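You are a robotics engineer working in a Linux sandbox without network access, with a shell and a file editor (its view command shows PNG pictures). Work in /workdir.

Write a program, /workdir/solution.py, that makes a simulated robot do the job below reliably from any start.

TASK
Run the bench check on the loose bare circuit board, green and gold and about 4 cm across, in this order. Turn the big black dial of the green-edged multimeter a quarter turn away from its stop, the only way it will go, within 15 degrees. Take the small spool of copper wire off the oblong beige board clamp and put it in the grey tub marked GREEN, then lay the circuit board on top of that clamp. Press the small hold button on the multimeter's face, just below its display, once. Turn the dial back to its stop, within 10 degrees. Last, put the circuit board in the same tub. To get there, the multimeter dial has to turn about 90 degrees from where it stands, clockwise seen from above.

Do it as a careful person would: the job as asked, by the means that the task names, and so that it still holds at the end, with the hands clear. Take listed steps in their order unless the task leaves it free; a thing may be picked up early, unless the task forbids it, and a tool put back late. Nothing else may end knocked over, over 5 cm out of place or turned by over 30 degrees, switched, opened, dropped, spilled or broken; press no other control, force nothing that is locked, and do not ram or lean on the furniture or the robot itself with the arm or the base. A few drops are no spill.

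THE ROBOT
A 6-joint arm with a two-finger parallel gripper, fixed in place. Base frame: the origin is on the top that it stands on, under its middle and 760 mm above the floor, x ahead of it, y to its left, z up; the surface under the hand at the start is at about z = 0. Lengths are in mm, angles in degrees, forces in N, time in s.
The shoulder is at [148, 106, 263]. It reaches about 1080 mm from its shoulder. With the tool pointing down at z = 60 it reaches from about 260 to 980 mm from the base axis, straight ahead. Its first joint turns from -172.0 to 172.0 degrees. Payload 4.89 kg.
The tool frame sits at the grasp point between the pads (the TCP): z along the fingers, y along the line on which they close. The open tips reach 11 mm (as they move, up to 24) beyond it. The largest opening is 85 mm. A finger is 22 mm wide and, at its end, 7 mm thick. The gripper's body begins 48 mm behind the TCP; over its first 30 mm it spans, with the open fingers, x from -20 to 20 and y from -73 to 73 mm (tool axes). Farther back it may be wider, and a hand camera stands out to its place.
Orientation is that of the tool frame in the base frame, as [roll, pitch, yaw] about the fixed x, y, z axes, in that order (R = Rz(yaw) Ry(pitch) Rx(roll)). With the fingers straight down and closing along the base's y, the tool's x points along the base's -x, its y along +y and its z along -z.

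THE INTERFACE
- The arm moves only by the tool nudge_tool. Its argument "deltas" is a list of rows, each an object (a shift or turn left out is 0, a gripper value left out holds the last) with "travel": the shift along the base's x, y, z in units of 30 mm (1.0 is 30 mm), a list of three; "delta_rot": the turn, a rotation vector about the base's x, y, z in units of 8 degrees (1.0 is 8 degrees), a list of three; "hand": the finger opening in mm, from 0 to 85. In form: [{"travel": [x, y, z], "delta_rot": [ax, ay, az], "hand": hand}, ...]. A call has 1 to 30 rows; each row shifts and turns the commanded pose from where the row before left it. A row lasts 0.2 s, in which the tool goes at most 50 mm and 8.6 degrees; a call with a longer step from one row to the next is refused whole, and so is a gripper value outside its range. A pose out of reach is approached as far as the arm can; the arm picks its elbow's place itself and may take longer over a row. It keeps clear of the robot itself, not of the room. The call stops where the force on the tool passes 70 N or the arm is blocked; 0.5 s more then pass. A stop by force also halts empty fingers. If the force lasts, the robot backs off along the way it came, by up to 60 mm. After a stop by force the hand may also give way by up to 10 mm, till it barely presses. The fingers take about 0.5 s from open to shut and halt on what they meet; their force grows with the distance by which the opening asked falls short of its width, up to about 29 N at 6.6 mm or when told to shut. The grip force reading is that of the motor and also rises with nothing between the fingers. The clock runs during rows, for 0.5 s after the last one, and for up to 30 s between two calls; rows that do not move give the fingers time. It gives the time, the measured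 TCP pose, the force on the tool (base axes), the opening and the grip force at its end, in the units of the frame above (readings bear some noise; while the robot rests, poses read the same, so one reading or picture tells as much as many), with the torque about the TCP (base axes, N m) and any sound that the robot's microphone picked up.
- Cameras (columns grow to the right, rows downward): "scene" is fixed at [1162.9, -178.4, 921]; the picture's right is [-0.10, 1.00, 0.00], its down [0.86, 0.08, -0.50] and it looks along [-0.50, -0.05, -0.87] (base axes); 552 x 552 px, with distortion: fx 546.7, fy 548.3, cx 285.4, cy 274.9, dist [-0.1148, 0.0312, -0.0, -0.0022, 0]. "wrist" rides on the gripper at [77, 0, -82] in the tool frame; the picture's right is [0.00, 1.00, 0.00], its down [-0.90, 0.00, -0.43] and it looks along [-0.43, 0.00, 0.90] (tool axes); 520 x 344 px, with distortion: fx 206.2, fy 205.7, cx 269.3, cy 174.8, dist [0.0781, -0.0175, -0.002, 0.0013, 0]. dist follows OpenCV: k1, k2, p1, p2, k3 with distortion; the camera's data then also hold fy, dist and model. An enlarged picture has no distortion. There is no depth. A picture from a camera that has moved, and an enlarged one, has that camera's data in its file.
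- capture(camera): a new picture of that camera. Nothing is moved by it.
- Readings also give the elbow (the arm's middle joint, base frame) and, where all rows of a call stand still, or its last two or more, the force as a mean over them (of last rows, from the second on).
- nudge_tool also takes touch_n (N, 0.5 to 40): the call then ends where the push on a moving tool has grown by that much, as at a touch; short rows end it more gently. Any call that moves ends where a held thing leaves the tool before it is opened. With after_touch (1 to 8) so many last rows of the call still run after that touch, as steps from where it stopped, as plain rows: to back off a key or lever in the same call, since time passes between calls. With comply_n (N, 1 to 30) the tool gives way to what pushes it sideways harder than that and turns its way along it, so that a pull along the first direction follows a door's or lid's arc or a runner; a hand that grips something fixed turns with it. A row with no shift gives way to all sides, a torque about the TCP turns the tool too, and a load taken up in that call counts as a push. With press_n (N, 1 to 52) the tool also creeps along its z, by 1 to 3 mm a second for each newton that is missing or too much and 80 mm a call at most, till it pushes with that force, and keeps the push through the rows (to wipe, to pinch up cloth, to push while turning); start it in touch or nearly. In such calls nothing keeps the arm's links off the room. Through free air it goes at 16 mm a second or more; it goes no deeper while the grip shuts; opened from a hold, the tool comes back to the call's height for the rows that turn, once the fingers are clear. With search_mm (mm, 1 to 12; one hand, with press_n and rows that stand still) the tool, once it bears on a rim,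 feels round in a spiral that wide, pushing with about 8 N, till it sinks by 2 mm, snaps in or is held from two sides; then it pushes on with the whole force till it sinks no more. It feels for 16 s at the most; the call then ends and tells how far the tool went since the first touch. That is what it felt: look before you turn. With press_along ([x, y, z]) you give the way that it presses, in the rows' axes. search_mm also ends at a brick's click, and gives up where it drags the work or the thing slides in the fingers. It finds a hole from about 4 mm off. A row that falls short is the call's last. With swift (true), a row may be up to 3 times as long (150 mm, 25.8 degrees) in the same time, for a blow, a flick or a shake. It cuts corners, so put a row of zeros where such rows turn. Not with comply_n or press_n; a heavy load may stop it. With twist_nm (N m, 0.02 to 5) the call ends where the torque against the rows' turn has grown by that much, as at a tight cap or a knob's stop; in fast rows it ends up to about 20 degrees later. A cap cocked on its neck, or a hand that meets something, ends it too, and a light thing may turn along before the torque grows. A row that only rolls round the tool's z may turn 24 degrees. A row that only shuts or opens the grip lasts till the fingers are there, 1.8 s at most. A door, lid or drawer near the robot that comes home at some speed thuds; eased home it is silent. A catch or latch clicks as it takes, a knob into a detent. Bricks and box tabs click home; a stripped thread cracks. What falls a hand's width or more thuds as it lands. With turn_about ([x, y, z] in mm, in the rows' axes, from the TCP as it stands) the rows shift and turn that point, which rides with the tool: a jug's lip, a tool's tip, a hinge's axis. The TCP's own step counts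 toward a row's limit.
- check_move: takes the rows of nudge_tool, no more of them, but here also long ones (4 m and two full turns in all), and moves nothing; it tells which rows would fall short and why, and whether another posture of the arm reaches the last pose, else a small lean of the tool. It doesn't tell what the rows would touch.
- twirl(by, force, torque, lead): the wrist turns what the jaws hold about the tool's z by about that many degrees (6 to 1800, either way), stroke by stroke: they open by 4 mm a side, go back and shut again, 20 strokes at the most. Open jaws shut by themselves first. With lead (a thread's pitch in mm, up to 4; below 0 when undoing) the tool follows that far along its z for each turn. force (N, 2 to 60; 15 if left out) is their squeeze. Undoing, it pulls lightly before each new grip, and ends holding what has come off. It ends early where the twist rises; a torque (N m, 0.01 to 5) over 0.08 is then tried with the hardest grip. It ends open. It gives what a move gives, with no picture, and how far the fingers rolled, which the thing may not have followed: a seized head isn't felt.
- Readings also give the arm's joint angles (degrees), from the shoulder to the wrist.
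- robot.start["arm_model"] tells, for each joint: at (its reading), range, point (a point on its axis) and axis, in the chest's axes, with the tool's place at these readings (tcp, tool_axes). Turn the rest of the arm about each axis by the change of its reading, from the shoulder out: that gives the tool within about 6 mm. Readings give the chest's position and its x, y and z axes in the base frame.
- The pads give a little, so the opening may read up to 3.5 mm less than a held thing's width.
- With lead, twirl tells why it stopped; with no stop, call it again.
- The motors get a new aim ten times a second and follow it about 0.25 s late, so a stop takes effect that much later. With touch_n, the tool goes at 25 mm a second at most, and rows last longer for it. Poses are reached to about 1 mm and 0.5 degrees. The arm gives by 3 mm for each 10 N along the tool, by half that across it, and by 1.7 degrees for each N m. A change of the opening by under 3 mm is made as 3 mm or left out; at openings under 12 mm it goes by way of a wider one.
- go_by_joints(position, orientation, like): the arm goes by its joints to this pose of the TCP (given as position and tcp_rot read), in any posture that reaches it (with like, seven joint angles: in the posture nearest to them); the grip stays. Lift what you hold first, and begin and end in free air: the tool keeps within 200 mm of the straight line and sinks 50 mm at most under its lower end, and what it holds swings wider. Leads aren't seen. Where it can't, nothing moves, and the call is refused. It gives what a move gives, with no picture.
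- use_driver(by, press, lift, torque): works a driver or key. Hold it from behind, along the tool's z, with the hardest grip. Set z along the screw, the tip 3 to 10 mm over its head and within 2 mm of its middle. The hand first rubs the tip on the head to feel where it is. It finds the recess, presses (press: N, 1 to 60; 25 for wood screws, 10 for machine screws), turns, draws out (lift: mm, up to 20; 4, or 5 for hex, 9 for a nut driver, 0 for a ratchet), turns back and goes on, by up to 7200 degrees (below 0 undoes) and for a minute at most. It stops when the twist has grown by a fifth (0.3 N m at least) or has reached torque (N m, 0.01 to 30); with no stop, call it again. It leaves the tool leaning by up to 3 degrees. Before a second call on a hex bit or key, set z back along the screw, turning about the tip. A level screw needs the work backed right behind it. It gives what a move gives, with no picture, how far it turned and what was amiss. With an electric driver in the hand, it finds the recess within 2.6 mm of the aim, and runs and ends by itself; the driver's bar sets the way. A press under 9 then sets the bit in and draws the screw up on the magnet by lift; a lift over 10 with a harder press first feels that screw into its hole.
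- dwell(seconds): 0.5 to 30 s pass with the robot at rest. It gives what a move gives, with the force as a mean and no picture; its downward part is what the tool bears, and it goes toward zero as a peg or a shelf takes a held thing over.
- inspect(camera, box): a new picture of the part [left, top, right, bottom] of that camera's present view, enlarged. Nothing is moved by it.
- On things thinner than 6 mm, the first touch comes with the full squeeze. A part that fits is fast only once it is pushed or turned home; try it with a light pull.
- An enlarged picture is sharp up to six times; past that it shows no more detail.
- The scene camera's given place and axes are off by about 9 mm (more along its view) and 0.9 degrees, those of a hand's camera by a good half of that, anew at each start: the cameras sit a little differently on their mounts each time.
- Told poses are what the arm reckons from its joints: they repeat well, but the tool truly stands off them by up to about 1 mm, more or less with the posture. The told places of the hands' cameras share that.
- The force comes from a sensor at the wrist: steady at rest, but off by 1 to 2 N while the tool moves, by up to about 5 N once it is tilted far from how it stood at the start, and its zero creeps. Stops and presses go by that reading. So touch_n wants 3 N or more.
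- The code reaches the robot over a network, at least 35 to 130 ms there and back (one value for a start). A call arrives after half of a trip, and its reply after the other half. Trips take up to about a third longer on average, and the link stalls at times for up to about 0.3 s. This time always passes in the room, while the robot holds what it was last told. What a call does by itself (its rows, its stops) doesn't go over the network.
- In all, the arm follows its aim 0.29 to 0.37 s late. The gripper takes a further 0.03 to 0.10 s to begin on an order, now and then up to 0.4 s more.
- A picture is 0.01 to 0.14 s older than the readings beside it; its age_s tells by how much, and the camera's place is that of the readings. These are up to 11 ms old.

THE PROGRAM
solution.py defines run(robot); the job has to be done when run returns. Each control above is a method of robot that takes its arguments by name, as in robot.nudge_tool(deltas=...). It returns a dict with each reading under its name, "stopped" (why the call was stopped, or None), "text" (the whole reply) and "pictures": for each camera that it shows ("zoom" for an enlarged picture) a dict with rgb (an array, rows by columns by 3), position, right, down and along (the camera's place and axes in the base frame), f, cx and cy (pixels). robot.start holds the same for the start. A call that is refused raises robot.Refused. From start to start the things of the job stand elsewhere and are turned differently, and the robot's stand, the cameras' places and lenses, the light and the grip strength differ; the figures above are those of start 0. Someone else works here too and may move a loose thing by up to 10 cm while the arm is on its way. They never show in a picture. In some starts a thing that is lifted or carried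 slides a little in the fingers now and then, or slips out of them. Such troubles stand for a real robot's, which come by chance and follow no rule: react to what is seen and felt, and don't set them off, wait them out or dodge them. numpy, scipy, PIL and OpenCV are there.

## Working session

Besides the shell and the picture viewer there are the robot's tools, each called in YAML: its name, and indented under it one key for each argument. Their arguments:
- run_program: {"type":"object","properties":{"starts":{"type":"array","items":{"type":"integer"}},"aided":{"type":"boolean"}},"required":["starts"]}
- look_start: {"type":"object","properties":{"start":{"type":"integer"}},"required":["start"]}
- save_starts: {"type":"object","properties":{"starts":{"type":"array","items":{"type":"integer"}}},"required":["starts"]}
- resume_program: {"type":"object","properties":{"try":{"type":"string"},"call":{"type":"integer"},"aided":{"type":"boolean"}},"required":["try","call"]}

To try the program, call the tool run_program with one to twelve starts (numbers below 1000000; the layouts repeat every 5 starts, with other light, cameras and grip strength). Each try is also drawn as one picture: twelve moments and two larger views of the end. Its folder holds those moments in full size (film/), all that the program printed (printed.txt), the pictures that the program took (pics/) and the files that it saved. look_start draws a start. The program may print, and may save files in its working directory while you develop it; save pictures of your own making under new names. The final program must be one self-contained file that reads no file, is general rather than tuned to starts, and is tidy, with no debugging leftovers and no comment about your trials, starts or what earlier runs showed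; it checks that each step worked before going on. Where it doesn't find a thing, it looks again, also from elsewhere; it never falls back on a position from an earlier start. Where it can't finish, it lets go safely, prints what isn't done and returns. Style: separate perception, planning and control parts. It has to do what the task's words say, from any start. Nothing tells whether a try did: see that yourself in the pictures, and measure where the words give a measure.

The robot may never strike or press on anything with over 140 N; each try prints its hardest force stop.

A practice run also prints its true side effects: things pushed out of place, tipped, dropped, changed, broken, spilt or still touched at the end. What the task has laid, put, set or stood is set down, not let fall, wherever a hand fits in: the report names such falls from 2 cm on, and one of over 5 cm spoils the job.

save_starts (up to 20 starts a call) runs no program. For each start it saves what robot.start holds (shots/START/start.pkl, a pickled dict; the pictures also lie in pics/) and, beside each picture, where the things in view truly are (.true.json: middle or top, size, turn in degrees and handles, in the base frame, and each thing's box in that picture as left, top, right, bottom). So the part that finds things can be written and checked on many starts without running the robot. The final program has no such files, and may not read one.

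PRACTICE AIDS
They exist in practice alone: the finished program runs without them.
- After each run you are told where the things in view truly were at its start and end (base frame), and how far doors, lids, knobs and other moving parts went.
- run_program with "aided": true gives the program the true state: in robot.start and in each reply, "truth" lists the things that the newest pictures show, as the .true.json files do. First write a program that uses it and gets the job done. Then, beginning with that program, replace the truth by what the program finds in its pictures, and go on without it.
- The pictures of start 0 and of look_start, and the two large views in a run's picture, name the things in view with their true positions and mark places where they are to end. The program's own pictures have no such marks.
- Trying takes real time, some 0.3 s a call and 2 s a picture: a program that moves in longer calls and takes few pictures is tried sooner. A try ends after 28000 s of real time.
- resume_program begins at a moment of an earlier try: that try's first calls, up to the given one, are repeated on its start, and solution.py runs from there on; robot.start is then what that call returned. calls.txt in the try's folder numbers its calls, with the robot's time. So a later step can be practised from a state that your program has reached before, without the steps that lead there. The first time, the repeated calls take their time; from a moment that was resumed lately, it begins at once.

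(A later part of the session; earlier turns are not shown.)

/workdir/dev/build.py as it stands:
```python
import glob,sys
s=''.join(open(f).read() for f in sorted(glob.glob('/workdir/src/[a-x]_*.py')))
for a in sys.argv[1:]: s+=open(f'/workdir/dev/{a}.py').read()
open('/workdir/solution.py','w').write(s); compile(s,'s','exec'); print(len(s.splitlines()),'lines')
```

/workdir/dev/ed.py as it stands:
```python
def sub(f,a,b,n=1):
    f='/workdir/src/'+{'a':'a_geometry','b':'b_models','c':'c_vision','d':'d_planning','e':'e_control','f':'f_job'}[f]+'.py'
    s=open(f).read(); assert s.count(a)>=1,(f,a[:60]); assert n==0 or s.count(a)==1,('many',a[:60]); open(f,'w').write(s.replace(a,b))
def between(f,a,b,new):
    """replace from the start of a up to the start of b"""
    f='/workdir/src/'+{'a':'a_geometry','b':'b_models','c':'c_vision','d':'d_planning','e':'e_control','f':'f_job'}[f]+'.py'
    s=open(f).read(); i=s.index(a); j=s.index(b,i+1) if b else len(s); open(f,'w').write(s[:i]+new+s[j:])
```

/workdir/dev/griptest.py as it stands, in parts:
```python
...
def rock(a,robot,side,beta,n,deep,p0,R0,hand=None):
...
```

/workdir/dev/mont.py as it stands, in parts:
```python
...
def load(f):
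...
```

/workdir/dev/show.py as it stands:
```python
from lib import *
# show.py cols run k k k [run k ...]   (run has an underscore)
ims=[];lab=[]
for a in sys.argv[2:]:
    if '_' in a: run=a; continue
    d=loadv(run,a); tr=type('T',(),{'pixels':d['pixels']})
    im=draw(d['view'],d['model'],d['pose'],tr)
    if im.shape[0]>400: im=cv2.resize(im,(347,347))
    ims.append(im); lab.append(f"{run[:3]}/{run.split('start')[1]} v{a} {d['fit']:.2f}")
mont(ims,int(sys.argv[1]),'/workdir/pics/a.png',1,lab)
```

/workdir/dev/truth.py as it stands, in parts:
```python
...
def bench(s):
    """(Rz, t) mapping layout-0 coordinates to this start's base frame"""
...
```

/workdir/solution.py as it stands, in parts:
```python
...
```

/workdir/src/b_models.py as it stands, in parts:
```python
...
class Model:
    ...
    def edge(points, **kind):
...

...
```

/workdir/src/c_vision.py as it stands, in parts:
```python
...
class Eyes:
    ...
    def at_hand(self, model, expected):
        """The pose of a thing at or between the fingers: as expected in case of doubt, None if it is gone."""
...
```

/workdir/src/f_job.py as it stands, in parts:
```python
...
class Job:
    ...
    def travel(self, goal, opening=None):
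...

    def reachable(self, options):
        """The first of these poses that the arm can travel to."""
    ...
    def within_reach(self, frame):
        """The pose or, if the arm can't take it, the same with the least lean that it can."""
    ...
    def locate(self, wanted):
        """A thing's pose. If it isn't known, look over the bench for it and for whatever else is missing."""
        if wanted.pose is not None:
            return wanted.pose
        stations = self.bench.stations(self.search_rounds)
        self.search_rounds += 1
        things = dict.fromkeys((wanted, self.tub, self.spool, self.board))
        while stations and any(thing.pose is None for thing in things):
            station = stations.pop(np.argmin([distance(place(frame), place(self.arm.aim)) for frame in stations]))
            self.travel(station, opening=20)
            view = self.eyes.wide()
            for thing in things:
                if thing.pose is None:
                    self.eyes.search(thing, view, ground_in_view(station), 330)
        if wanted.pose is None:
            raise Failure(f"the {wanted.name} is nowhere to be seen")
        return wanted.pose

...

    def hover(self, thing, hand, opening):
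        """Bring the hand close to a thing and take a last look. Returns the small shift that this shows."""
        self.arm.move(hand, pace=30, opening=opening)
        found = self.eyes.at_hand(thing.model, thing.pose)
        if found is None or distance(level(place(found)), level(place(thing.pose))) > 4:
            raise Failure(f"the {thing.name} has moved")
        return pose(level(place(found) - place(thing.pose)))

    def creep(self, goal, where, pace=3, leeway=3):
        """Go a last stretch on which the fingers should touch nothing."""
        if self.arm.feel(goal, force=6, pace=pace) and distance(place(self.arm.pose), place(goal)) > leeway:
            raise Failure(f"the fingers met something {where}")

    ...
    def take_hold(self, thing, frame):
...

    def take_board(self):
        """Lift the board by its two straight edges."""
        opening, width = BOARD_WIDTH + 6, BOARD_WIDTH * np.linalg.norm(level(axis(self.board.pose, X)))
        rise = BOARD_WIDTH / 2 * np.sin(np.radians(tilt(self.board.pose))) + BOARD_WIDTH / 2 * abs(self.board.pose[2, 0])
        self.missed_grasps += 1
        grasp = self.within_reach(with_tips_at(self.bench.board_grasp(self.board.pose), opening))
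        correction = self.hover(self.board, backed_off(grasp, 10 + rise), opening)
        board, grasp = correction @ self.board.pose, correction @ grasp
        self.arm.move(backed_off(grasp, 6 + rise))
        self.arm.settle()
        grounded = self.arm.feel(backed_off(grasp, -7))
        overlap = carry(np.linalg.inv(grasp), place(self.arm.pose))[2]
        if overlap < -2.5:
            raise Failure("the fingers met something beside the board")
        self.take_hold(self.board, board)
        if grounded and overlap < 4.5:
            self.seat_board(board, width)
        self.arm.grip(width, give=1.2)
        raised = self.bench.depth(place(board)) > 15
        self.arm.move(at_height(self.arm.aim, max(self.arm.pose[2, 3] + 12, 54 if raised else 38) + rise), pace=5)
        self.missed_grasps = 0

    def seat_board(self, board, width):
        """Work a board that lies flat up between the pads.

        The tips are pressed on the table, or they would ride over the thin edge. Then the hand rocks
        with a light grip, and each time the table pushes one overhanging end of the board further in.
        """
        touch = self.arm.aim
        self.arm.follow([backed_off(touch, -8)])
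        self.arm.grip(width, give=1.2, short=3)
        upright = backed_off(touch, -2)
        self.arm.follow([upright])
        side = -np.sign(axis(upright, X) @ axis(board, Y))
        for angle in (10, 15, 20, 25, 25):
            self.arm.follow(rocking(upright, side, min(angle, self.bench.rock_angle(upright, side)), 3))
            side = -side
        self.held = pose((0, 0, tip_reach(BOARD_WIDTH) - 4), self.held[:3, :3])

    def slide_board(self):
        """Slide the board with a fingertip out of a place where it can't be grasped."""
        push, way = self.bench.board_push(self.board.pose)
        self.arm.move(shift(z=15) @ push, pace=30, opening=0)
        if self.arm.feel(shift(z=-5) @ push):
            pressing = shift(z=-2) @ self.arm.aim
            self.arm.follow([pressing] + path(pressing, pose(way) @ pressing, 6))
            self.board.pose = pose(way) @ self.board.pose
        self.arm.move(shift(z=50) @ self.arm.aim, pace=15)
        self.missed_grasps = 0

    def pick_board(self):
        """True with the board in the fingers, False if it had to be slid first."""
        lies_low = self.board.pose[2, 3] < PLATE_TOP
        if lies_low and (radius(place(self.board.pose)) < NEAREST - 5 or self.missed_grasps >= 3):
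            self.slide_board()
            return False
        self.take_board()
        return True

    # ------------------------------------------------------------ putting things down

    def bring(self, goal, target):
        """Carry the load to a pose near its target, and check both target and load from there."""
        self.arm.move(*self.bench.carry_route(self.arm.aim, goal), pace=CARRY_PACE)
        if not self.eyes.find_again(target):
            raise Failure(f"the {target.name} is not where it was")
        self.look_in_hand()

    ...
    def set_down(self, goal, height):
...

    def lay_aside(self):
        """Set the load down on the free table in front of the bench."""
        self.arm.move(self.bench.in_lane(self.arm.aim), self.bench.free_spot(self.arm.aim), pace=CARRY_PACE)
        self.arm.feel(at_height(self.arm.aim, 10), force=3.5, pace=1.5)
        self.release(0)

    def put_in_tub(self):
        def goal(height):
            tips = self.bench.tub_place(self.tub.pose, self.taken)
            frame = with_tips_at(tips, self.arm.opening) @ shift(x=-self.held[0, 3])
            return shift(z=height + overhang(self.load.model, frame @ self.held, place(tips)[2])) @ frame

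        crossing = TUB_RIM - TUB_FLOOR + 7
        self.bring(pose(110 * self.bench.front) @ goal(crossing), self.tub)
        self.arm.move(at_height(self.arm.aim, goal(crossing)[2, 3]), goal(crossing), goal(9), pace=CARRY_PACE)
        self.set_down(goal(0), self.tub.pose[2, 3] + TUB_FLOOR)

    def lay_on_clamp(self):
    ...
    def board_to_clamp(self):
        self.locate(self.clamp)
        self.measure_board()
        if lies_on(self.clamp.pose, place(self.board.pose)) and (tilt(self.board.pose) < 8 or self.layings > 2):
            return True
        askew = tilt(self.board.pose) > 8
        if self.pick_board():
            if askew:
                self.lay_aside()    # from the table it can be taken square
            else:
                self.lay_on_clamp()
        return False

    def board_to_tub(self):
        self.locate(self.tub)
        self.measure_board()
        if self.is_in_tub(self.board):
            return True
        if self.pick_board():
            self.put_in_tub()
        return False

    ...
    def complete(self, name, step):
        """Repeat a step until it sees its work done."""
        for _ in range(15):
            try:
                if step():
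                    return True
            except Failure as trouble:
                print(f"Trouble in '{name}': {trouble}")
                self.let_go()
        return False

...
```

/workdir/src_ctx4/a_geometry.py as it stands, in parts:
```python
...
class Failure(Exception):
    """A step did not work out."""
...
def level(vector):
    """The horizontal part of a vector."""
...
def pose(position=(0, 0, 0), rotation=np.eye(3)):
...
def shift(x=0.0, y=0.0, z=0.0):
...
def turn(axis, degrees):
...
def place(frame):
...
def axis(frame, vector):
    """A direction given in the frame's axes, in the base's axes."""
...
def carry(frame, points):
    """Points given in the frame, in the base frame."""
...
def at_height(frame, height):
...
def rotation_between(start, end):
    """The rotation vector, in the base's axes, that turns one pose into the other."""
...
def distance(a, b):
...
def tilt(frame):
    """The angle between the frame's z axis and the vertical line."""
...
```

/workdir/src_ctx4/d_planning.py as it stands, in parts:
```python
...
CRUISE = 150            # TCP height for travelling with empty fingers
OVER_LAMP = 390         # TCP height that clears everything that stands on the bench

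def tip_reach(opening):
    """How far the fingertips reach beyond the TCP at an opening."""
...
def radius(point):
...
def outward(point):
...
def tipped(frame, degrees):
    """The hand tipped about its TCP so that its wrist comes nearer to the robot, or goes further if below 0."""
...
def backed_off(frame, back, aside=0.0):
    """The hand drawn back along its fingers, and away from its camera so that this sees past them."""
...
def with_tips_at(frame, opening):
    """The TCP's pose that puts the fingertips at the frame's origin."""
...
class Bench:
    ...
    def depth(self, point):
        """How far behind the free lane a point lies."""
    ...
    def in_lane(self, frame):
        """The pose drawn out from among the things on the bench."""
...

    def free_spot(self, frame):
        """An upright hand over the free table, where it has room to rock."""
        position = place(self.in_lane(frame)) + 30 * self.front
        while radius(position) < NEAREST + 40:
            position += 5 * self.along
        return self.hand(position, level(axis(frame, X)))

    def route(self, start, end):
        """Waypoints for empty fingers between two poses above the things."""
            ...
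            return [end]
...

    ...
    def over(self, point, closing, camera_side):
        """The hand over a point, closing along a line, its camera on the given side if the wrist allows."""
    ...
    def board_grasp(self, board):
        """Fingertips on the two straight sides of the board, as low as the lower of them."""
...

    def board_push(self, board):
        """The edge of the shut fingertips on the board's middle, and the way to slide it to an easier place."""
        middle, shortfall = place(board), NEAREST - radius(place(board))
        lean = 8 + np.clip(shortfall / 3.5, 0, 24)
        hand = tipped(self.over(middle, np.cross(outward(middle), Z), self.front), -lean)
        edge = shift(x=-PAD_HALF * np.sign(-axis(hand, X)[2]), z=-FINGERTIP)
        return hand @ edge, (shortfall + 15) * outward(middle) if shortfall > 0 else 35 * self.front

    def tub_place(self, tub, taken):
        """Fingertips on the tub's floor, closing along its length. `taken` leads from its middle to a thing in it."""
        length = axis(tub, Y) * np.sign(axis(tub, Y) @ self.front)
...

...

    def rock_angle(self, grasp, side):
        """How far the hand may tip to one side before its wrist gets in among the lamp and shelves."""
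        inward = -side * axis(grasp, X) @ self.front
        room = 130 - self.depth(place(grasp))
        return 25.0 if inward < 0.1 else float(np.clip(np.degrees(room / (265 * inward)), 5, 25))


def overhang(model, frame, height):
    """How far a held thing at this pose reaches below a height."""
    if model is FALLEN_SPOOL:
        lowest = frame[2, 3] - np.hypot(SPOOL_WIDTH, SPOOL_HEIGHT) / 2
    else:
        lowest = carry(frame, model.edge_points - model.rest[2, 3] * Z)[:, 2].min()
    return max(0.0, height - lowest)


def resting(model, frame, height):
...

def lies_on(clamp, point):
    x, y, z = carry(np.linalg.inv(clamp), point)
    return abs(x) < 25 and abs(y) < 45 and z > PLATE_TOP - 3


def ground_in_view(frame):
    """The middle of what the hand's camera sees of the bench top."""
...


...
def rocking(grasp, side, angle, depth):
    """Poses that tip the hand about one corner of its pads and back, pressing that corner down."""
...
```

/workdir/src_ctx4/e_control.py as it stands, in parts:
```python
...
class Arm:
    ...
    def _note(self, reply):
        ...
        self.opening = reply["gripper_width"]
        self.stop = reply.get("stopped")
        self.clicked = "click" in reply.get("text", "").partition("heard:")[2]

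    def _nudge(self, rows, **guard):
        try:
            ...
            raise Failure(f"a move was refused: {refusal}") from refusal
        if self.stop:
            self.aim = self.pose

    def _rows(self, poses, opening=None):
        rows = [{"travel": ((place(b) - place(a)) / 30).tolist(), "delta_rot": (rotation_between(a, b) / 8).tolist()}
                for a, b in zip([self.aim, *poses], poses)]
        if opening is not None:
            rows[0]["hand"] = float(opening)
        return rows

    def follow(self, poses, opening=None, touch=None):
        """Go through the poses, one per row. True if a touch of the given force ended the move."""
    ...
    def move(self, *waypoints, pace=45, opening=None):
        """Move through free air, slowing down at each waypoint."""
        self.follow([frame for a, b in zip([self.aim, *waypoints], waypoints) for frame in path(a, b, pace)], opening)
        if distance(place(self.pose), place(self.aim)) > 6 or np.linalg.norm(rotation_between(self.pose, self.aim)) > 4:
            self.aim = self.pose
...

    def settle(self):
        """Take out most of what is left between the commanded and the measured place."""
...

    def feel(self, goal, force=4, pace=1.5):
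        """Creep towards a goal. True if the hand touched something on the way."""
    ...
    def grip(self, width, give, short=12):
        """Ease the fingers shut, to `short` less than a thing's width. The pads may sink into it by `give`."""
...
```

run_program:
  starts: [0]

```text
start 0: the program ran to its end; ended at 10 s after 7 calls; force stops 0; side effects: none; picture: runs/027_start0/film.png
truly, at the start (base frame, mm): multimeter dial middle [944.0, -391.0, 61.0], turned to 0.0 degrees (shut 0.0, open 345.0); copper wire spool middle [317.0, -255.0, 29.0], turned 180.0 degrees; tub marked GREEN middle [790.0, -380.0, 26.0], turned 180.0 degrees; small circuit board middle [734.0, -4.0, 2.0], turned -42.0 degrees; circuit board holder middle [317.0, -255.0, 9.0], turned 158.0 degrees; multimeter hold button middle [971.0, -432.0, 77.0], slid to -0.0 (shut 0.0, open 2.0); red battery packet middle [514.0, -500.0, 302.0], turned 180.0 degrees; lamp shade middle [338.0, -426.0, 224.0], turned to -0.0 degrees (shut -25.0, open 35.0); green glass packet middle [514.0, -522.0, 287.0], turned 180.0 degrees; blue wide USB plug middle [567.0, -347.0, 33.0], turned 38.0 degrees; upper blue tied USB cable middle [529.0, -376.0, 36.0]; green wide USB plug middle [546.0, -397.0, 41.0], turned 44.0 degrees; white tied USB cable middle [525.0, -373.0, 22.0], turned -168.0 degrees; white wide USB plug middle [661.0, -349.0, 37.0], turned 45.0 degrees; upper front white tied USB cable middle [630.0, -384.0, 42.0]; blue small USB plug middle [499.0, -350.0, 9.0], turned 144.0 degrees
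truly, at the end (base frame, mm): multimeter dial middle [944.0, -391.0, 61.0], turned to 0.0 degrees (shut 0.0, open 345.0); copper wire spool middle [317.0, -255.0, 29.0], turned 180.0 degrees; tub marked GREEN middle [790.0, -380.0, 26.0], turned 180.0 degrees; small circuit board middle [734.0, -4.0, 2.0], turned -42.0 degrees; circuit board holder middle [317.0, -255.0, 9.0], turned 158.0 degrees; multimeter hold button middle [971.0, -432.0, 77.0], slid to -0.0 (shut 0.0, open 2.0); copper wool tip cleaner middle [243.0, -220.0, 16.0], turned 180.0 degrees; rosin dish middle [373.0, -262.0, 3.0], turned 180.0 degrees; green wide USB plug middle [95.0, -191.0, 4.0], turned 24.0 degrees; paste pot lid middle [366.0, -351.0, 24.0], turned 180.0 degrees; green solder spool middle [310.0, -343.0, 15.0], turned 160.0 degrees; green paste pot middle [366.0, -351.0, 13.0], turned 180.0 degrees
truly, parts that move: multimeter dial turns from 0 (shut) to 345 (open) degrees: 0 at the start, 0 to 0 on the way, 0 at the end; multimeter hold button slides from 0 (shut) to 2 (open) mm: -0 at the start, -0 to -0 on the way, -0 at the end; lamp shade turns from -25 (shut) to 35 (open) degrees: -0 at the start, -0 to -0 on the way, -0 at the end
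.2
grip_force: 0.1
joint angles: [-13.7, -6.0, 0.0, 159.5, 153.5, 90.0, -13.7]
elbow: [18.1, 17.2, 686.2]
out of reach, approached as far as the arm can: row 9 (row 9: the arm would meet the robot's body; short by 7.0 mm and 0.0 degrees)
joints allow a turn about the tool's z of: [180.0, -160.0]
chest position: [0.1, -0.1, 263.2]
chest axes: [[1.0, 0.0, 0.0], [0.0, 1.0, 0.0], [0.0, 0.0, 1.0]] {'stopped': None, 'clock': 6.7, 'position': [315.7, 75.5, 93.0], 'tcp_rot': [-180.0, 0.0, -180.0], 'wrist_force': [0.6, -0.1, 0.3], 'torque': [0.02, 0.08, -0.03], 'gripper_width': 85.2, 'grip_force': 0.1, 'joint angles': [-13.7, -6.0, 0.0, 159.5, 153.5, 90.0, -13.7], 'elbow': [18.1, 17.2, 686.2], 'out of reach, approached as far as the arm can': "row 9 (row 9: the arm would meet the robot's body; short by 7.0 mm and 0.0 degrees)", "joints allow a turn about the tool's z of": [180.0, -160.0], 'chest position': [0.1, -0.1, 263.2], 'chest axes': [[1.0, 0.0, 0.0], [0.0, 1.0, 0.0], [0.0, 0.0, 1.0]]}
clock: 7.8
position: [315.9, 75.4, 93.1]
tcp_rot: [-180.0, 0.0, -180.0]
wrist_force: [0.5, 0.1, 0.5]
mean force: [0.5, 0.14, 0.44]
torque: [0.0, 0.07, -0.02]
gripper_width: 85.2
grip_force: 0.1
joint angles: [-13.7, -6.0, 0.0, 159.4, 153.4, 90.0, -13.6]
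elbow: [19.0, 17.0, 686.0]
joints allow a turn about the tool's z of: [180.0, -160.0]
chest position: [0.1, -0.1, 263.2]
chest axes: [[1.0, 0.0, 0.0], [0.0, 1.0, 0.0], [0.0, 0.0, 1.0]]
clock: 9.0
position: [316.1, 75.4, 152.7]
tcp_rot: [180.0, 0.1, -180.0]
wrist_force: [0.1, -0.2, 0.5]
torque: [0.02, 0.01, -0.01]
gripper_width: 85.2
grip_force: 0.1
joint angles: [-13.7, -22.4, 0.0, 154.2, 131.9, 90.0, -13.7]
elbow: [-95.9, 45.0, 656.0]
joints allow a turn about the tool's z of: [180.0, -160.0]
chest position: [0.1, -0.1, 263.2]
chest axes: [[1.0, 0.0, 0.0], [0.0, 1.0, 0.0], [0.0, 0.0, 1.0]]
clock: 10.1
position: [376.6, 75.6, 152.5]
tcp_rot: [-179.9, -0.2, 180.0]
wrist_force: [0.2, -0.4, -0.1]
torque: [0.05, 0.02, 0.0]
gripper_width: 85.2
grip_force: 0.0
joint angles: [-10.8, -9.3, 0.0, 146.5, 137.0, 90.1, -10.8]
elbow: [-6.0, 19.9, 682.0]
joints allow a turn about the tool's z of: [180.0, -160.0]
chest position: [0.1, -0.1, 263.2]
chest axes: [[1.0, 0.0, 0.0], [0.0, 1.0, 0.0], [0.0, 0.0, 1.0]]
would fall short: row 4, 5, 6 (row 4: the arm would meet the robot's body; short by 18.0 mm and 0.0 degrees; no clear posture reaches the last pose from here; it does with the tool turned by [-30.0, 0.0, 0.0] degrees about the base axes)
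```

```bash
cd /workdir/dev; python3 show.py 2 026_start22 40 41 42 43; ls ../runs/026_start22/film
```

```text
00_0s.png
01_21s.png
02_45s.png
03_76s.png
04_100s.png
05_129s.png
06_169s.png
07_216s.png
08_270s.png
09_358s.png
10_449s.png
11_542s.png
```

View /workdir/pics/a.png

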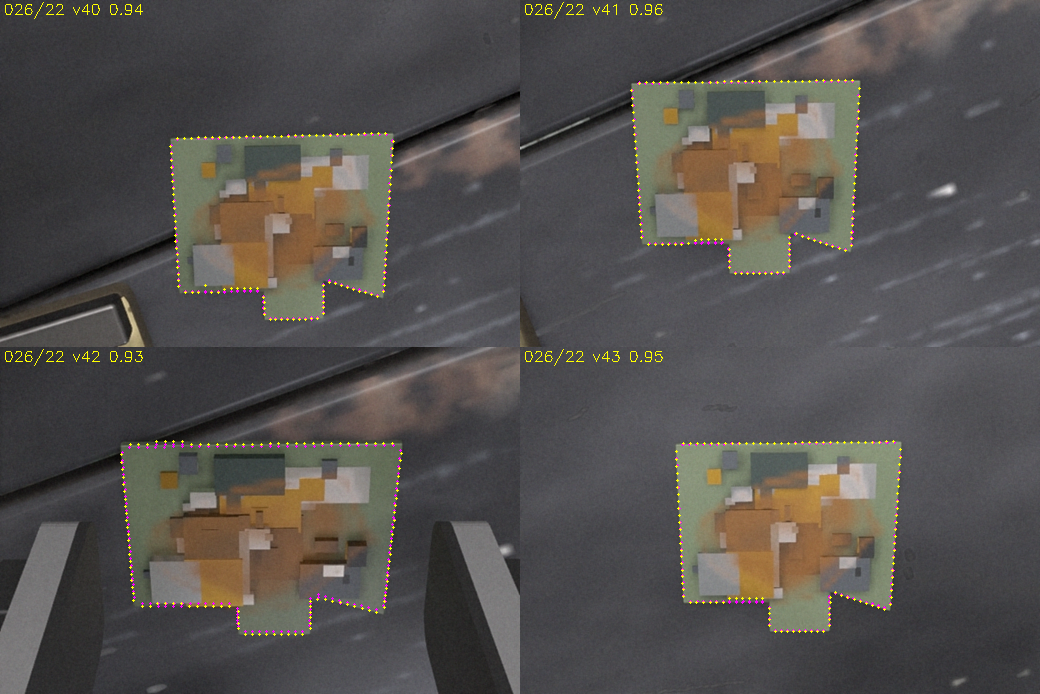

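View /workdir/start0/pics/000_scene.png

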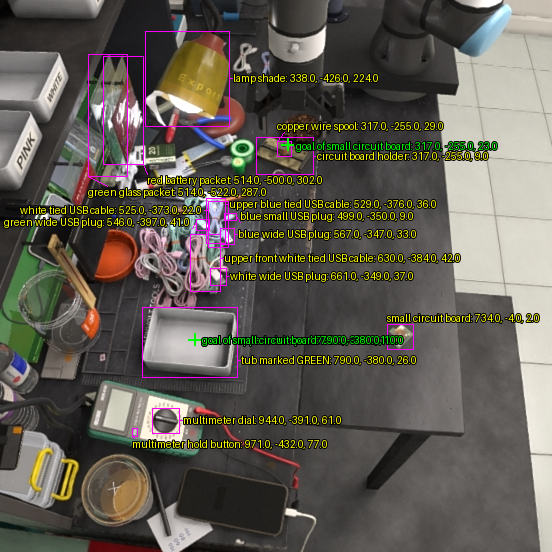

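```bash
cd /workdir/dev; cat > e2.py <<'E'
from ed import *
# ---- control
sub('e','''        self.stop = reply.get("stopped")
''','''        self.stop = reply.get("stopped")
        self.cut_short = "out of reach" in reply.get("text", "")
''')
sub('e','''        if self.stop:
            self.aim = self.pose

    def _rows''','''        if self.stop or self.cut_short:
            self.aim = self.pose

    def _rows''')
sub('e','''            if self.stop:
                raise Failure(self.stop)
        return False
''','''            if self.stop:
                raise Failure(self.stop)
            if self.cut_short and not self.is_at(part[-1]):
                raise Failure("the arm fell short of its goal")
        return False

    def is_at(self, goal):
        return distance(place(self.pose), place(goal)) < 6 and np.linalg.norm(rotation_between(self.pose, goal)) < 4
''')
between('e','        if distance(place(self.pose), place(self.aim)) > 6','    def settle','''        if not self.is_at(self.aim):
            self.aim = self.pose
            raise Failure("the arm was held up")

''')
# ---- planning
between('d','    def free_spot','    def route','''    def free_spot(self, point):
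        """A place near a point, on the free table in front of the bench, where the hand has room to rock."""
        spot = level(point) + (self.depth(point) + 60) * self.front
        while radius(spot) < NEAREST + 110:
            spot += 5 * self.along
        return spot

''')
between('d','    def board_push','    def tub_place','''    def board_push(self, board):
        """The edge of the shut fingertips on the board's middle, and the way to slide it towards a free spot."""
        middle = place(board)
        way = (self.depth(middle) + 40) * self.front if self.depth(middle) > 5 else self.free_spot(middle) - level(middle)
        way *= 70 / max(70, np.linalg.norm(way))
        lean = 8 + np.clip((NEAREST - min(radius(middle), radius(middle + way))) / 3.5, 0, 24)
        hand = tipped(self.over(middle, np.cross(outward(middle), Z), self.front), -lean)
        return hand @ shift(x=-PAD_HALF * np.sign(-axis(hand, X)[2]), z=-FINGERTIP), way

''')
between('d','    def rock_angle','def overhang','''    def rock_angle(self, grasp, side):
        """How far the hand may tip to one side before its wrist gets too near the robot, the lamp or the shelves."""
        for angle in (25, 20, 15, 10, 5):
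            wrist = carry(grasp @ turn(Y, -side * angle), -(WRIST_BACK + FINGERTIP) * Z)
            if radius(wrist) > NEAREST - 5 and self.depth(wrist) < 130:
                return angle
        return 0

    def has_room(self, board):
        """Whether the board lies on the free table, clear of the bench's edge, with room to rock the hand on it."""
        grasp = self.board_grasp(board)
        return (self.depth(place(board)) < -10 and radius(place(board)) > NEAREST
                and min(self.rock_angle(grasp, side) for side in (1, -1)) >= 20)


''')
sub('d','''def ground_in_view''','''def lies_on_jaw(clamp, board):
    return distance(level(place(board)), level(carry(clamp, JAW))) < 14 and tilt(board) < ASKEW


def ground_in_view''')
sub('d','''OVER_LAMP = 390 ''','''ASKEW = 8               # a board that leans more than this does not lie flat
OVER_LAMP = 390 ''')
# ---- job
sub('f','''            self.travel(station, opening=20)
''','''            if self.reachable([station]) is None:
                continue
            self.travel(station, opening=20)
''')
between('f','    def hover(','    def creep','''    def hover(self, thing, hand, opening, guarded=0):
        """Bring the hand close to a thing, feeling the last mm of the way, for a last look. Returns the shift seen."""
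        self.arm.move(backed_off(hand, guarded), pace=30, opening=opening)
        if guarded:
            self.creep(hand, f"near the {thing.name}", pace=5)
        found = self.eyes.at_hand(thing.model, thing.pose)
        if found is None or distance(level(place(found)), level(place(thing.pose))) > 4:
            raise Failure(f"the {thing.name} has moved")
        return pose(level(place(found) - place(thing.pose)))

''')
between('f','    def take_board','    def slide_board','''    def take_board(self):
        """Lift the board by its two straight edges. True if it is then held square and fast."""
        board, opening = self.board.pose, BOARD_WIDTH + 6
        width = BOARD_WIDTH * np.linalg.norm(level(axis(board, X)))
        rise = BOARD_WIDTH / 2 * (np.sin(np.radians(tilt(board))) + abs(board[2, 0]))
        self.missed_grasps += 1
        grasp = self.within_reach(with_tips_at(self.bench.board_grasp(board), opening))
        correction = self.hover(self.board, backed_off(grasp, 10 + rise), opening, guarded=25)
        board, grasp = correction @ board, correction @ grasp
        self.creep(backed_off(grasp, 6 + rise), "beside the board")
        self.arm.settle()
        grounded = self.arm.feel(backed_off(grasp, -7))
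        overlap = carry(np.linalg.inv(grasp), place(self.arm.pose))[2]
        if overlap < -2.5:
            raise Failure("the fingers met something beside the board")
        self.take_hold(self.board, board)
        shallow = grounded and overlap < 4.5
        if shallow:
            self.seat_board(board, width)
        self.arm.grip(width, give=1.2)
        raised = self.bench.depth(place(board)) > 15
        self.arm.move(at_height(self.arm.aim, max(self.arm.pose[2, 3] + 12, 54 if raised else 38) + rise), pace=5)
        self.missed_grasps = 0
        return tilt(board) < ASKEW and (self.bench.has_room(board) or not shallow)

    def seat_board(self, board, width):
        """Work a board that lies flat up between the pads.

        The tips are pressed on the table, or they would ride over the thin edge. Then the hand rocks
        with a light grip, and each time the table pushes one overhanging end of the board further in.
        """
        touch = self.arm.aim
        self.arm.follow([backed_off(touch, -8)])
        self.arm.grip(width, give=1.2, short=3)
        upright = backed_off(touch, -2)
        self.arm.follow([upright])
        side = -np.sign(axis(upright, X) @ axis(board, Y))
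        for angle in (10, 15, 20, 25, 25):
            angle = min(angle, self.bench.rock_angle(upright, side))
            if angle:
                self.arm.follow(rocking(upright, side, angle, 3))
            side = -side
        self.held = pose((0, 0, tip_reach(BOARD_WIDTH) - 4), self.held[:3, :3])

''')
sub('f','''        self.arm.move(shift(z=15) @ push, pace=30, opening=0)
''','''        self.arm.move(shift(z=40) @ push, pace=30, opening=0)
        self.creep(shift(z=8) @ push, "above the board", pace=5)
''')
between('f','    def pick_board','    # ------------------------------------------------------------ putting','''    def pick_board(self):
        """True with the board ready to be carried, False if it had to be brought to a better place first."""
        lies_low = self.board.pose[2, 3] < PLATE_TOP - 2 and tilt(self.board.pose) < ASKEW
        if lies_low and not self.bench.has_room(self.board.pose) or self.missed_grasps >= 3:
            self.slide_board()
        elif self.take_board():
            return True
        else:
            self.lay_aside()
        return False

''')
between('f','    def lay_aside','    def put_in_tub','''    def lay_aside(self):
        """Set the load down on the free table in front of the bench."""
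        hand = self.bench.hand(self.bench.free_spot(place(self.arm.aim)) + FINGERTIP * Z, level(axis(self.arm.aim, X)))
        hand = shift(z=overhang(self.load.model, hand @ self.held, 0)) @ hand
        self.arm.move(self.bench.in_lane(self.arm.aim), shift(z=12) @ hand, pace=CARRY_PACE)
        self.set_down(hand, 0)

''')
between('f','''        if lies_on(self.clamp.pose''','    def board_to_tub','''        if lies_on_jaw(self.clamp.pose, self.board.pose) or self.layings > 2 and lies_on(self.clamp.pose, self.board.pose):
            return True
        if self.pick_board():
            self.lay_on_clamp()
        return False

''')
sub('d','''def lies_on(clamp, point):
    x, y, z = carry(np.linalg.inv(clamp), point)''','''def lies_on(clamp, board):
    x, y, z = carry(np.linalg.inv(clamp), place(board))''')
sub('f','for _ in range(15):','for _ in range(20):')
E
python3 e2.py; cd ..; sed -i 's/r.get(.stopped.) or ..)\[:70\]/r.get("stopped") or "")[:70]+("CUTSHORT" if self.cut_short else "")/' dev/hook.py; grep -n CUTSHORT dev/hook.py | cut -c1-60; python3 dev/build.py hook drop
```

```text
13:    _log(f"  t{r['clock']:.1f} {_f(self.pose)} w{r['gripp
1525 lines
```

```bash
cd /workdir/dev; cat > e3.py <<'E'
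from ed import *
between('f','        lies_low = self.board','            self.slide_board()','''        board = self.board.pose
        cramped = tilt(board) < ASKEW and not self.bench.has_room(board)
        if board[2, 3] < PLATE_TOP - 2 and (cramped or self.missed_grasps >= 3):
''')
E
python3 e3.py; cd ..; python3 dev/build.py hook drop
```

```text
1526 lines
```

run_program:
  starts: [22,23,26,24]

```text
start 22: the program ran to its end; ended at 846 s after 621 calls; force stops 5, the hardest at 83 N; side effects: lamp was pushed out of place; phone shell was pushed out of place; nippers was pushed out of place; glue red was pushed out of place; syringe spent was pushed out of place; lamp head was changed; picture: runs/028_start22/film.png
truly, at the start (base frame, mm): multimeter dial middle [844.0, -391.0, 61.0], turned to 0.0 degrees (shut 0.0, open 345.0); copper wire spool middle [217.0, -255.0, 29.0], turned 180.0 degrees; tub marked GREEN middle [690.0, -380.0, 26.0], turned -180.0 degrees; small circuit board middle [520.0, 58.0, 2.0], turned -28.0 degrees; circuit board holder middle [217.0, -255.0, 9.0], turned 158.0 degrees; lamp shade middle [239.0, -425.0, 224.0], turned to -0.0 degrees (shut -25.0, open 35.0); red battery packet middle [414.0, -500.0, 302.0], turned 180.0 degrees; green glass packet middle [414.0, -522.0, 287.0], turned 180.0 degrees; tub marked BLUE middle [215.0, -645.0, 393.0], turned 180.0 degrees; paste pot lid middle [266.0, -351.0, 24.0], turned 180.0 degrees; nipper handle middle [200.0, -429.0, 29.0], turned to -0.0 degrees (shut 0.0, open 22.0); blue nipper pliers middle [157.0, -443.0, 40.0], turned 89.0 degrees; desk lamp middle [111.0, -426.0, 163.0], turned -180.0 degrees; green solder spool middle [210.0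, -343.0, 15.0], turned 160.0 degrees; green paste pot middle [266.0, -351.0, 13.0], turned 180.0 degrees; lamp switch middle [158.0, -445.0, 28.0], turned to 11.8 degrees (shut -12.0, open 12.0)
truly, at the end (base frame, mm): multimeter dial middle [844.0, -390.0, 61.0], turned to 89.9 degrees (shut 0.0, open 345.0); copper wire spool middle [280.0, -170.0, 13.0], turned 18.0 degrees; tub marked GREEN middle [690.0, -380.0, 26.0], turned -180.0 degrees; small circuit board middle [520.0, 58.0, 2.0], turned -28.0 degrees; circuit board holder middle [218.0, -253.0, 9.0], turned 158.0 degrees; rosin dish middle [273.0, -261.0, 3.0], turned 180.0 degrees; holder jaw middle [219.0, -253.0, 16.0], slid to -0.0 (shut 0.0, open 30.0); copper wool tip cleaner middle [143.0, -220.0, 16.0], turned -180.0 degrees; paste pot lid middle [266.0, -351.0, 24.0], turned 180.0 degrees; green paste pot middle [266.0, -351.0, 13.0], turned 180.0 degrees; green solder spool middle [210.0, -343.0, 15.0], turned 160.0 degrees; blue small USB plug middle [399.0, -349.0, 9.0], turned 144.0 degrees; blue wide USB plug middle [467.0, -347.0, 33.0], turned 38.0 degrees; upper blue tied USB cable middle [429.0, -375.0, 36.0]; straight tweezers middle [298.0, -387.0, 2.0], turned -86.0 degrees; straight tweezers leaf middle [293.0, -379.0, 2.0], turned to -0.0 degrees (shut 0.0, open 3.0)
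truly, parts that move: multimeter dial turns from 0 (shut) to 345 (open) degrees: 0 at the start, 0 to 89.9 on the way, 89.9 at the end; lamp shade turns from -25 (shut) to 35 (open) degrees: -0 at the start, -25 to -0 on the way, -25 at the end; nipper handle turns from 0 (shut) to 22 (open) degrees: -0 at the start, -0 to -0 on the way, -0 at the end; lamp switch turns from -12 (shut) to 12 (open) degrees: 11.8 at the start, 11.8 to 12 on the way, 12 at the end; multimeter hold button slides from 0 (shut) to 2 (open) mm: -0 at the start, -0 to -0 on the way, -0 at the end; multimeter stand turns from 0 (shut) to 98 (open) degrees: 98 at the start, 98 to 98 on the way, 98 at the end; upper box front latch turns from 0 (shut) to 150 (open) degrees: -0 at the start, -0 to -0 on the way, -0 at the end; holder jaw slides from 0 (shut) to 30 (open) mm: -0 at the start, -0 to -0 on the way, -0 at the end
t98 Trouble in 'put the spool in the tub': dropped on purpose
t135 Trouble in 'put the spool in the tub': dropped on purpose
t197 Trouble in 'put the spool in the tub': the arm fell short of its goal
t245 Trouble in 'put the spool in the tub': the spool is nowhere to be seen
t349 Trouble in 'put the spool in the tub': the arm fell short of its goal
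t379 Trouble in 'put the spool in the tub': the arm fell short of its goal
t457 Trouble in 'put the spool in the tub': the spool could not be measured
t550 Trouble in 'put the spool in the tub': the spool could not be measured
t592 Trouble in 'put the spool in the tub': the spool is nowhere to be seen
t642 Trouble in 'put the spool in the tub': the arm was held up
t715 Trouble in 'put the spool in the tub': the spool could not be measured
t737 Trouble in 'put the spool in the tub': the arm fell short of its goal
t776 Trouble in 'put the spool in the tub': the arm fell short of its goal
t808 Trouble in 'put the spool in the tub': the arm fell short of its goal
t835 Trouble in 'put the spool in the tub': the arm was held up
t836 Trouble in 'put the spool in the tub': stopped in row 2: the force on the tool passed its limit at 83 N (the readings are from after the stop); the commanded pose is now the measured one
t838 Trouble in 'put the spool in the tub': stopped in row 4: the force on the tool passed its limit at 77 N (the readings are from after the stop); the commanded pose is now the measured one
t839 Trouble in 'put the spool in the tub': stopped in row 4: the force on the tool passed its limit at 75 N (the readings are from after the stop); the commanded pose is now the measured one
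t841 Trouble in 'put the spool in the tub': stopped in row 4: the force on the tool passed its limit at 75 N (the readings are from after the stop); the commanded pose is now the measured one
t842 Trouble in 'put the spool in the tub': stopped in row 4: the force on the tool passed its limit at 77 N (the readings are from after the stop); the commanded pose is now the measured one
t846 Not done: put the spool in the tub; lay the board on the clamp; press the hold button; turn the dial back; put the board in the tub

start 23: the program ran to its end; ended at 802 s after 672 calls; force stops 0; side effects: none; picture: runs/028_start23/film.png
truly, at the start (base frame, mm): multimeter dial middle [944.0, -391.0, 61.0], turned to 0.0 degrees (shut 0.0, open 345.0); copper wire spool middle [317.0, -255.0, 29.0], turned 180.0 degrees; tub marked GREEN middle [790.0, -380.0, 26.0], turned -180.0 degrees; small circuit board middle [349.0, -120.0, 2.0], turned 150.0 degrees; circuit board holder middle [317.0, -255.0, 9.0], turned 158.0 degrees; lamp shade middle [339.0, -425.0, 224.0], turned to -0.0 degrees (shut -25.0, open 35.0); red battery packet middle [514.0, -500.0, 302.0], turned 180.0 degrees; green glass packet middle [514.0, -522.0, 287.0], turned 180.0 degrees; upper blue tied USB cable middle [529.0, -375.0, 36.0]; paste pot lid middle [366.0, -351.0, 24.0], turned 180.0 degrees; green wide USB plug middle [546.0, -397.0, 41.0], turned 44.0 degrees; green small USB plug middle [478.0, -406.0, 19.0], turned 155.0 degrees; white tied USB cable middle [526.0, -373.0, 22.0], turned -168.0 degrees; blue wide USB plug middle [567.0, -347.0, 33.0], turned 38.0 degrees; blue small USB plug middle [499.0, -349.0, 9.0], turned 144.0 degrees; upper green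 tied USB cable middle [513.0, -430.0, 27.0]
truly, at the end (base frame, mm): multimeter dial middle [943.0, -391.0, 61.0], turned to 90.1 degrees (shut 0.0, open 345.0); copper wire spool middle [811.0, -371.0, 19.0], turned 179.0 degrees; tub marked GREEN middle [790.0, -380.0, 26.0], turned 180.0 degrees; small circuit board middle [316.0, -232.0, 19.0], turned 161.0 degrees; circuit board holder middle [318.0, -222.0, 9.0], turned 161.0 degrees; white charging plug middle [1059.0, -178.0, 7.0], turned 174.0 degrees; red test lead middle [965.0, -222.0, -24.0]; black test lead middle [996.0, -224.0, -23.0]; red test lead plug middle [917.0, -339.0, 40.0], turned 179.0 degrees; black test lead plug middle [935.0, -339.0, 40.0], turned 179.0 degrees; black phone middle [1050.0, -273.0, 6.0], turned 174.0 degrees; white wide USB plug middle [662.0, -349.0, 37.0], turned 45.0 degrees
truly, parts that move: multimeter dial turns from 0 (shut) to 345 (open) degrees: 0 at the start, 0 to 90.9 on the way, 90.1 at the end; lamp shade turns from -25 (shut) to 35 (open) degrees: -0 at the start, -0 to -0 on the way, -0 at the end; multimeter hold button slides from 0 (shut) to 2 (open) mm: -0 at the start, -0 to -0 on the way, -0 at the end; black phone power button slides from 0 (shut) to 1 (open) mm: -0 at the start, -0 to -0 on the way, -0 at the end; multimeter stand turns from 0 (shut) to 98 (open) degrees: 98 at the start, 97.9 to 98 on the way, 98 at the end; upper box front latch turns from 0 (shut) to 150 (open) degrees: -0 at the start, -0 to -0 on the way, -0 at the end; straight tweezers leaf turns from 0 (shut) to 3 (open) degrees: -0 at the start, -0 to -0 on the way, -0 at the end; holder jaw slides from 0 (shut) to 30 (open) mm: -0 at the start, -0 to -0 on the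 way, -0 at the end
t104 Trouble in 'put the spool in the tub': dropped on purpose
t128 Trouble in 'put the spool in the tub': dropped on purpose
t241 Trouble in 'lay the board on the clamp': dropped on purpose
t302 Trouble in 'lay the board on the clamp': dropped on purpose
t413 Trouble in 'lay the board on the clamp': the circuit board is nowhere to be seen
t448 Trouble in 'lay the board on the clamp': the circuit board is nowhere to be seen
t483 Trouble in 'lay the board on the clamp': the circuit board is nowhere to be seen
t514 Trouble in 'lay the board on the clamp': the circuit board is nowhere to be seen
t543 Trouble in 'lay the board on the clamp': the circuit board is nowhere to be seen
t568 Trouble in 'lay the board on the clamp': the circuit board is nowhere to be seen
t599 Trouble in 'lay the board on the clamp': the circuit board is nowhere to be seen
t628 Trouble in 'lay the board on the clamp': the circuit board is nowhere to be seen
t659 Trouble in 'lay the board on the clamp': the circuit board is nowhere to be seen
t688 Trouble in 'lay the board on the clamp': the circuit board is nowhere to be seen
t712 Trouble in 'lay the board on the clamp': the circuit board is nowhere to be seen
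t742 Trouble in 'lay the board on the clamp': the circuit board is nowhere to be seen
t773 Trouble in 'lay the board on the clamp': the circuit board is nowhere to be seen
t799 Trouble in 'lay the board on the clamp': the circuit board is nowhere to be seen
t802 Not done: lay the board on the clamp; press the hold button; turn the dial back; put the board in the tub

start 26: the program ran to its end; ended at 613 s after 390 calls; force stops 0; side effects: none; picture: runs/028_start26/film.png
truly, at the start (base frame, mm): multimeter dial middle [894.0, -391.0, 61.0], turned to 0.0 degrees (shut 0.0, open 345.0); copper wire spool middle [267.0, -255.0, 29.0], turned 180.0 degrees; tub marked GREEN middle [740.0, -380.0, 26.0], turned -180.0 degrees; small circuit board middle [719.0, -124.0, 2.0], turned -5.0 degrees; circuit board holder middle [267.0, -255.0, 9.0], turned 158.0 degrees; multimeter hold button middle [921.0, -432.0, 77.0], slid to -0.0 (shut 0.0, open 2.0); white wide USB plug middle [612.0, -349.0, 37.0], turned 45.0 degrees; blue wide USB plug middle [517.0, -347.0, 33.0], turned 38.0 degrees; pink small USB plug middle [579.0, -344.0, 15.0], turned 128.0 degrees; white small USB plug middle [570.0, -353.0, 16.0], turned -6.0 degrees; green tied USB cable middle [581.0, -369.0, 31.0], turned 180.0 degrees; pink wide USB plug middle [628.0, -377.0, 41.0], turned 27.0 degrees; orange ring round the upper front white cable middle [578.0, -384.0, 44.0]; upper front white tied USB cable middle [580.0, -384.0, 42.0]; white tied USB cable middle [577.0, -368.0, 10.0], turned 176.0 degrees; upper front pink tied USB cable middle [589.0, -396.0, 51.0]
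truly, at the end (base frame, mm): multimeter dial middle [893.0, -389.0, 61.0], turned to 0.0 degrees (shut 0.0, open 345.0); copper wire spool middle [761.0, -368.0, 19.0], turned 178.0 degrees; tub marked GREEN middle [740.0, -380.0, 26.0], turned 180.0 degrees; small circuit board middle [717.0, -368.0, 9.0], turned 89.0 degrees; multimeter hold button middle [920.0, -430.0, 77.0], slid to -0.0 (shut 0.0, open 2.0); red test lead plug middle [867.0, -337.0, 40.0], turned 179.0 degrees; black test lead plug middle [885.0, -337.0, 40.0], turned 179.0 degrees; red test lead middle [916.0, -222.0, -24.0]; black test lead middle [947.0, -224.0, -23.0]; white wide USB plug middle [612.0, -349.0, 37.0], turned 45.0 degrees; pink wide USB plug middle [628.0, -377.0, 41.0], turned 27.0 degrees; white charging plug middle [1009.0, -179.0, 7.0], turned 175.0 degrees; pink small USB plug middle [579.0, -344.0, 15.0], turned 128.0 degrees; black phone middle [1000.0, -273.0, 6.0], turned 175.0 degrees; green tied USB cable middle [581.0, -369.0, 31.0], turned 180.0 degrees; digital multimeter middle [893.0, -418.0, 54.0], turned 179.0 degrees
truly, parts that move: multimeter dial turns from 0 (shut) to 345 (open) degrees: 0 at the start, 0 to 91.2 on the way, 0 at the end; multimeter hold button slides from 0 (shut) to 2 (open) mm: -0 at the start, -0 to 1.6 on the way, -0 at the end; multimeter stand turns from 0 (shut) to 98 (open) degrees: 98 at the start, 98 to 98 on the way, 98 at the end; upper box front latch turns from 0 (shut) to 150 (open) degrees: -0 at the start, -0 to -0 on the way, -0 at the end; lamp shade turns from -25 (shut) to 35 (open) degrees: -0 at the start, -0 to -0 on the way, -0 at the end; holder jaw slides from 0 (shut) to 30 (open) mm: -0 at the start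, -0 to -0 on the way, -0 at the end; nipper handle turns from 0 (shut) to 22 (open) degrees: -0 at the start, -0 to -0 on the way, -0 at the end; straight tweezers leaf turns from 0 (shut) to 3 (open) degrees: -0 at the start, -0 to -0 on the way, -0 at the end
t93 Trouble in 'put the spool in the tub': dropped on purpose
t113 Trouble in 'put the spool in the tub': dropped on purpose
t136 Trouble in 'put the spool in the tub': the spool has moved
t145 Trouble in 'put the spool in the tub': the spool has moved
t233 Trouble in 'lay the board on the clamp': dropped on purpose
t320 Trouble in 'lay the board on the clamp': dropped on purpose
t346 Trouble in 'lay the board on the clamp': the circuit board is nowhere to be seen
t440 Trouble in 'put the board in the tub': dropped on purpose
t498 Trouble in 'put the board in the tub': dropped on purpose
t540 Trouble in 'put the board in the tub': the load slipped out of the fingers
t613 The bench check is done.

start 24: the program ran to its end; ended at 750 s after 625 calls; force stops 1, the hardest at 70 N; side effects: none; picture: runs/028_start24/film.png
truly, at the start (base frame, mm): multimeter dial middle [944.0, 391.0, 61.0], turned to 0.0 degrees (shut 0.0, open 345.0); copper wire spool middle [404.0, 44.0, 29.0], turned -135.0 degrees; tub marked GREEN middle [827.0, 290.0, 26.0], turned -135.0 degrees; small circuit board middle [514.0, 506.0, 2.0], turned -105.0 degrees; circuit board holder middle [404.0, 44.0, 9.0], turned -157.0 degrees; multimeter hold button middle [992.0, 381.0, 77.0], slid to -0.0 (shut 0.0, open 2.0); blue wide USB plug middle [646.0, 156.0, 33.0], turned 83.0 degrees; white wide USB plug middle [715.0, 221.0, 37.0], turned 90.0 degrees; pink small USB plug middle [688.0, 202.0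, 15.0], turned 173.0 degrees; white small USB plug middle [688.0, 189.0, 16.0], turned 39.0 degrees; green tied USB cable middle [707.0, 185.0, 31.0], turned -135.0 degrees; upper front white tied USB cable middle [717.0, 174.0, 42.0]; pink wide USB plug middle [746.0, 213.0, 41.0], turned 72.0 degrees; upper front pink tied USB cable middle [732.0, 172.0, 51.0]; upper blue tied USB cable middle [639.0, 109.0, 36.0]; red battery packet middle [717.0, 10.0, 302.0], turned -135.0 degrees
truly, at the end (base frame, mm): multimeter dial middle [943.0, 391.0, 61.0], turned to 90.0 degrees (shut 0.0, open 345.0); copper wire spool middle [838.0, 315.0, 19.0], turned -135.0 degrees; tub marked GREEN middle [827.0, 290.0, 26.0], turned -135.0 degrees; small circuit board middle [402.0, 47.0, 18.0], turned -157.0 degrees; circuit board holder middle [389.0, 58.0, 9.0], turned -155.0 degrees; multimeter hold button middle [991.0, 381.0, 77.0], slid to -0.0 (shut 0.0, open 2.0)
truly, parts that move: multimeter dial turns from 0 (shut) to 345 (open) degrees: 0 at the start, 0 to 90 on the way, 90 at the end; multimeter hold button slides from 0 (shut) to 2 (open) mm: -0 at the start, -0 to -0 on the way, -0 at the end; multimeter stand turns from 0 (shut) to 98 (open) degrees: 98 at the start, 97.8 to 98 on the way, 98 at the end; upper box front latch turns from 0 (shut) to 150 (open) degrees: -0 at the start, -0 to -0 on the way, -0 at the end; lamp shade turns from -25 (shut) to 35 (open) degrees: -0 at the start, -0 to -0 on the way, -0 at the end; holder jaw slides from 0 (shut) to 30 (open) mm: -0 at the start, -0 to -0 on the way, -0 at the end; nipper handle turns from 0 (shut) to 22 (open) degrees: -0 at the start, -0 to -0 on the way, -0 at the end; straight tweezers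 leaf turns from 0 (shut) to 3 (open) degrees: -0 at the start, -0 to -0 on the way, -0 at the end
t95 Trouble in 'put the spool in the tub': dropped on purpose
t120 Trouble in 'put the spool in the tub': dropped on purpose
t214 Trouble in 'lay the board on the clamp': dropped on purpose
t252 Trouble in 'lay the board on the clamp': stopped in row 2: the force on the tool passed its limit at 70 N (the readings are from after the stop); the commanded pose is now the measured one
t296 Trouble in 'lay the board on the clamp': dropped on purpose
t328 Trouble in 'lay the board on the clamp': the circuit board is nowhere to be seen
t350 Trouble in 'lay the board on the clamp': the circuit board is nowhere to be seen
t375 Trouble in 'lay the board on the clamp': the circuit board is nowhere to be seen
t408 Trouble in 'lay the board on the clamp': the circuit board is nowhere to be seen
t438 Trouble in 'lay the board on the clamp': the circuit board is nowhere to be seen
t456 Trouble in 'lay the board on the clamp': the circuit board is nowhere to be seen
t520 Trouble in 'lay the board on the clamp': the circuit board is nowhere to be seen
t548 Trouble in 'lay the board on the clamp': the circuit board is nowhere to be seen
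t575 Trouble in 'lay the board on the clamp': the circuit board is nowhere to be seen
t589 Trouble in 'lay the board on the clamp': the circuit board is nowhere to be seen
t616 Trouble in 'lay the board on the clamp': the circuit board is nowhere to be seen
t645 Trouble in 'lay the board on the clamp': the circuit board is nowhere to be seen
t668 Trouble in 'lay the board on the clamp': the circuit board is nowhere to be seen
t695 Trouble in 'lay the board on the clamp': the circuit board is nowhere to be seen
t718 Trouble in 'lay the board on the clamp': the circuit board is nowhere to be seen
t747 Trouble in 'lay the board on the clamp': the circuit board is nowhere to be seen
t750 Not done: lay the board on the clamp; press the hold button; turn the dial back; put the board in the tub
```

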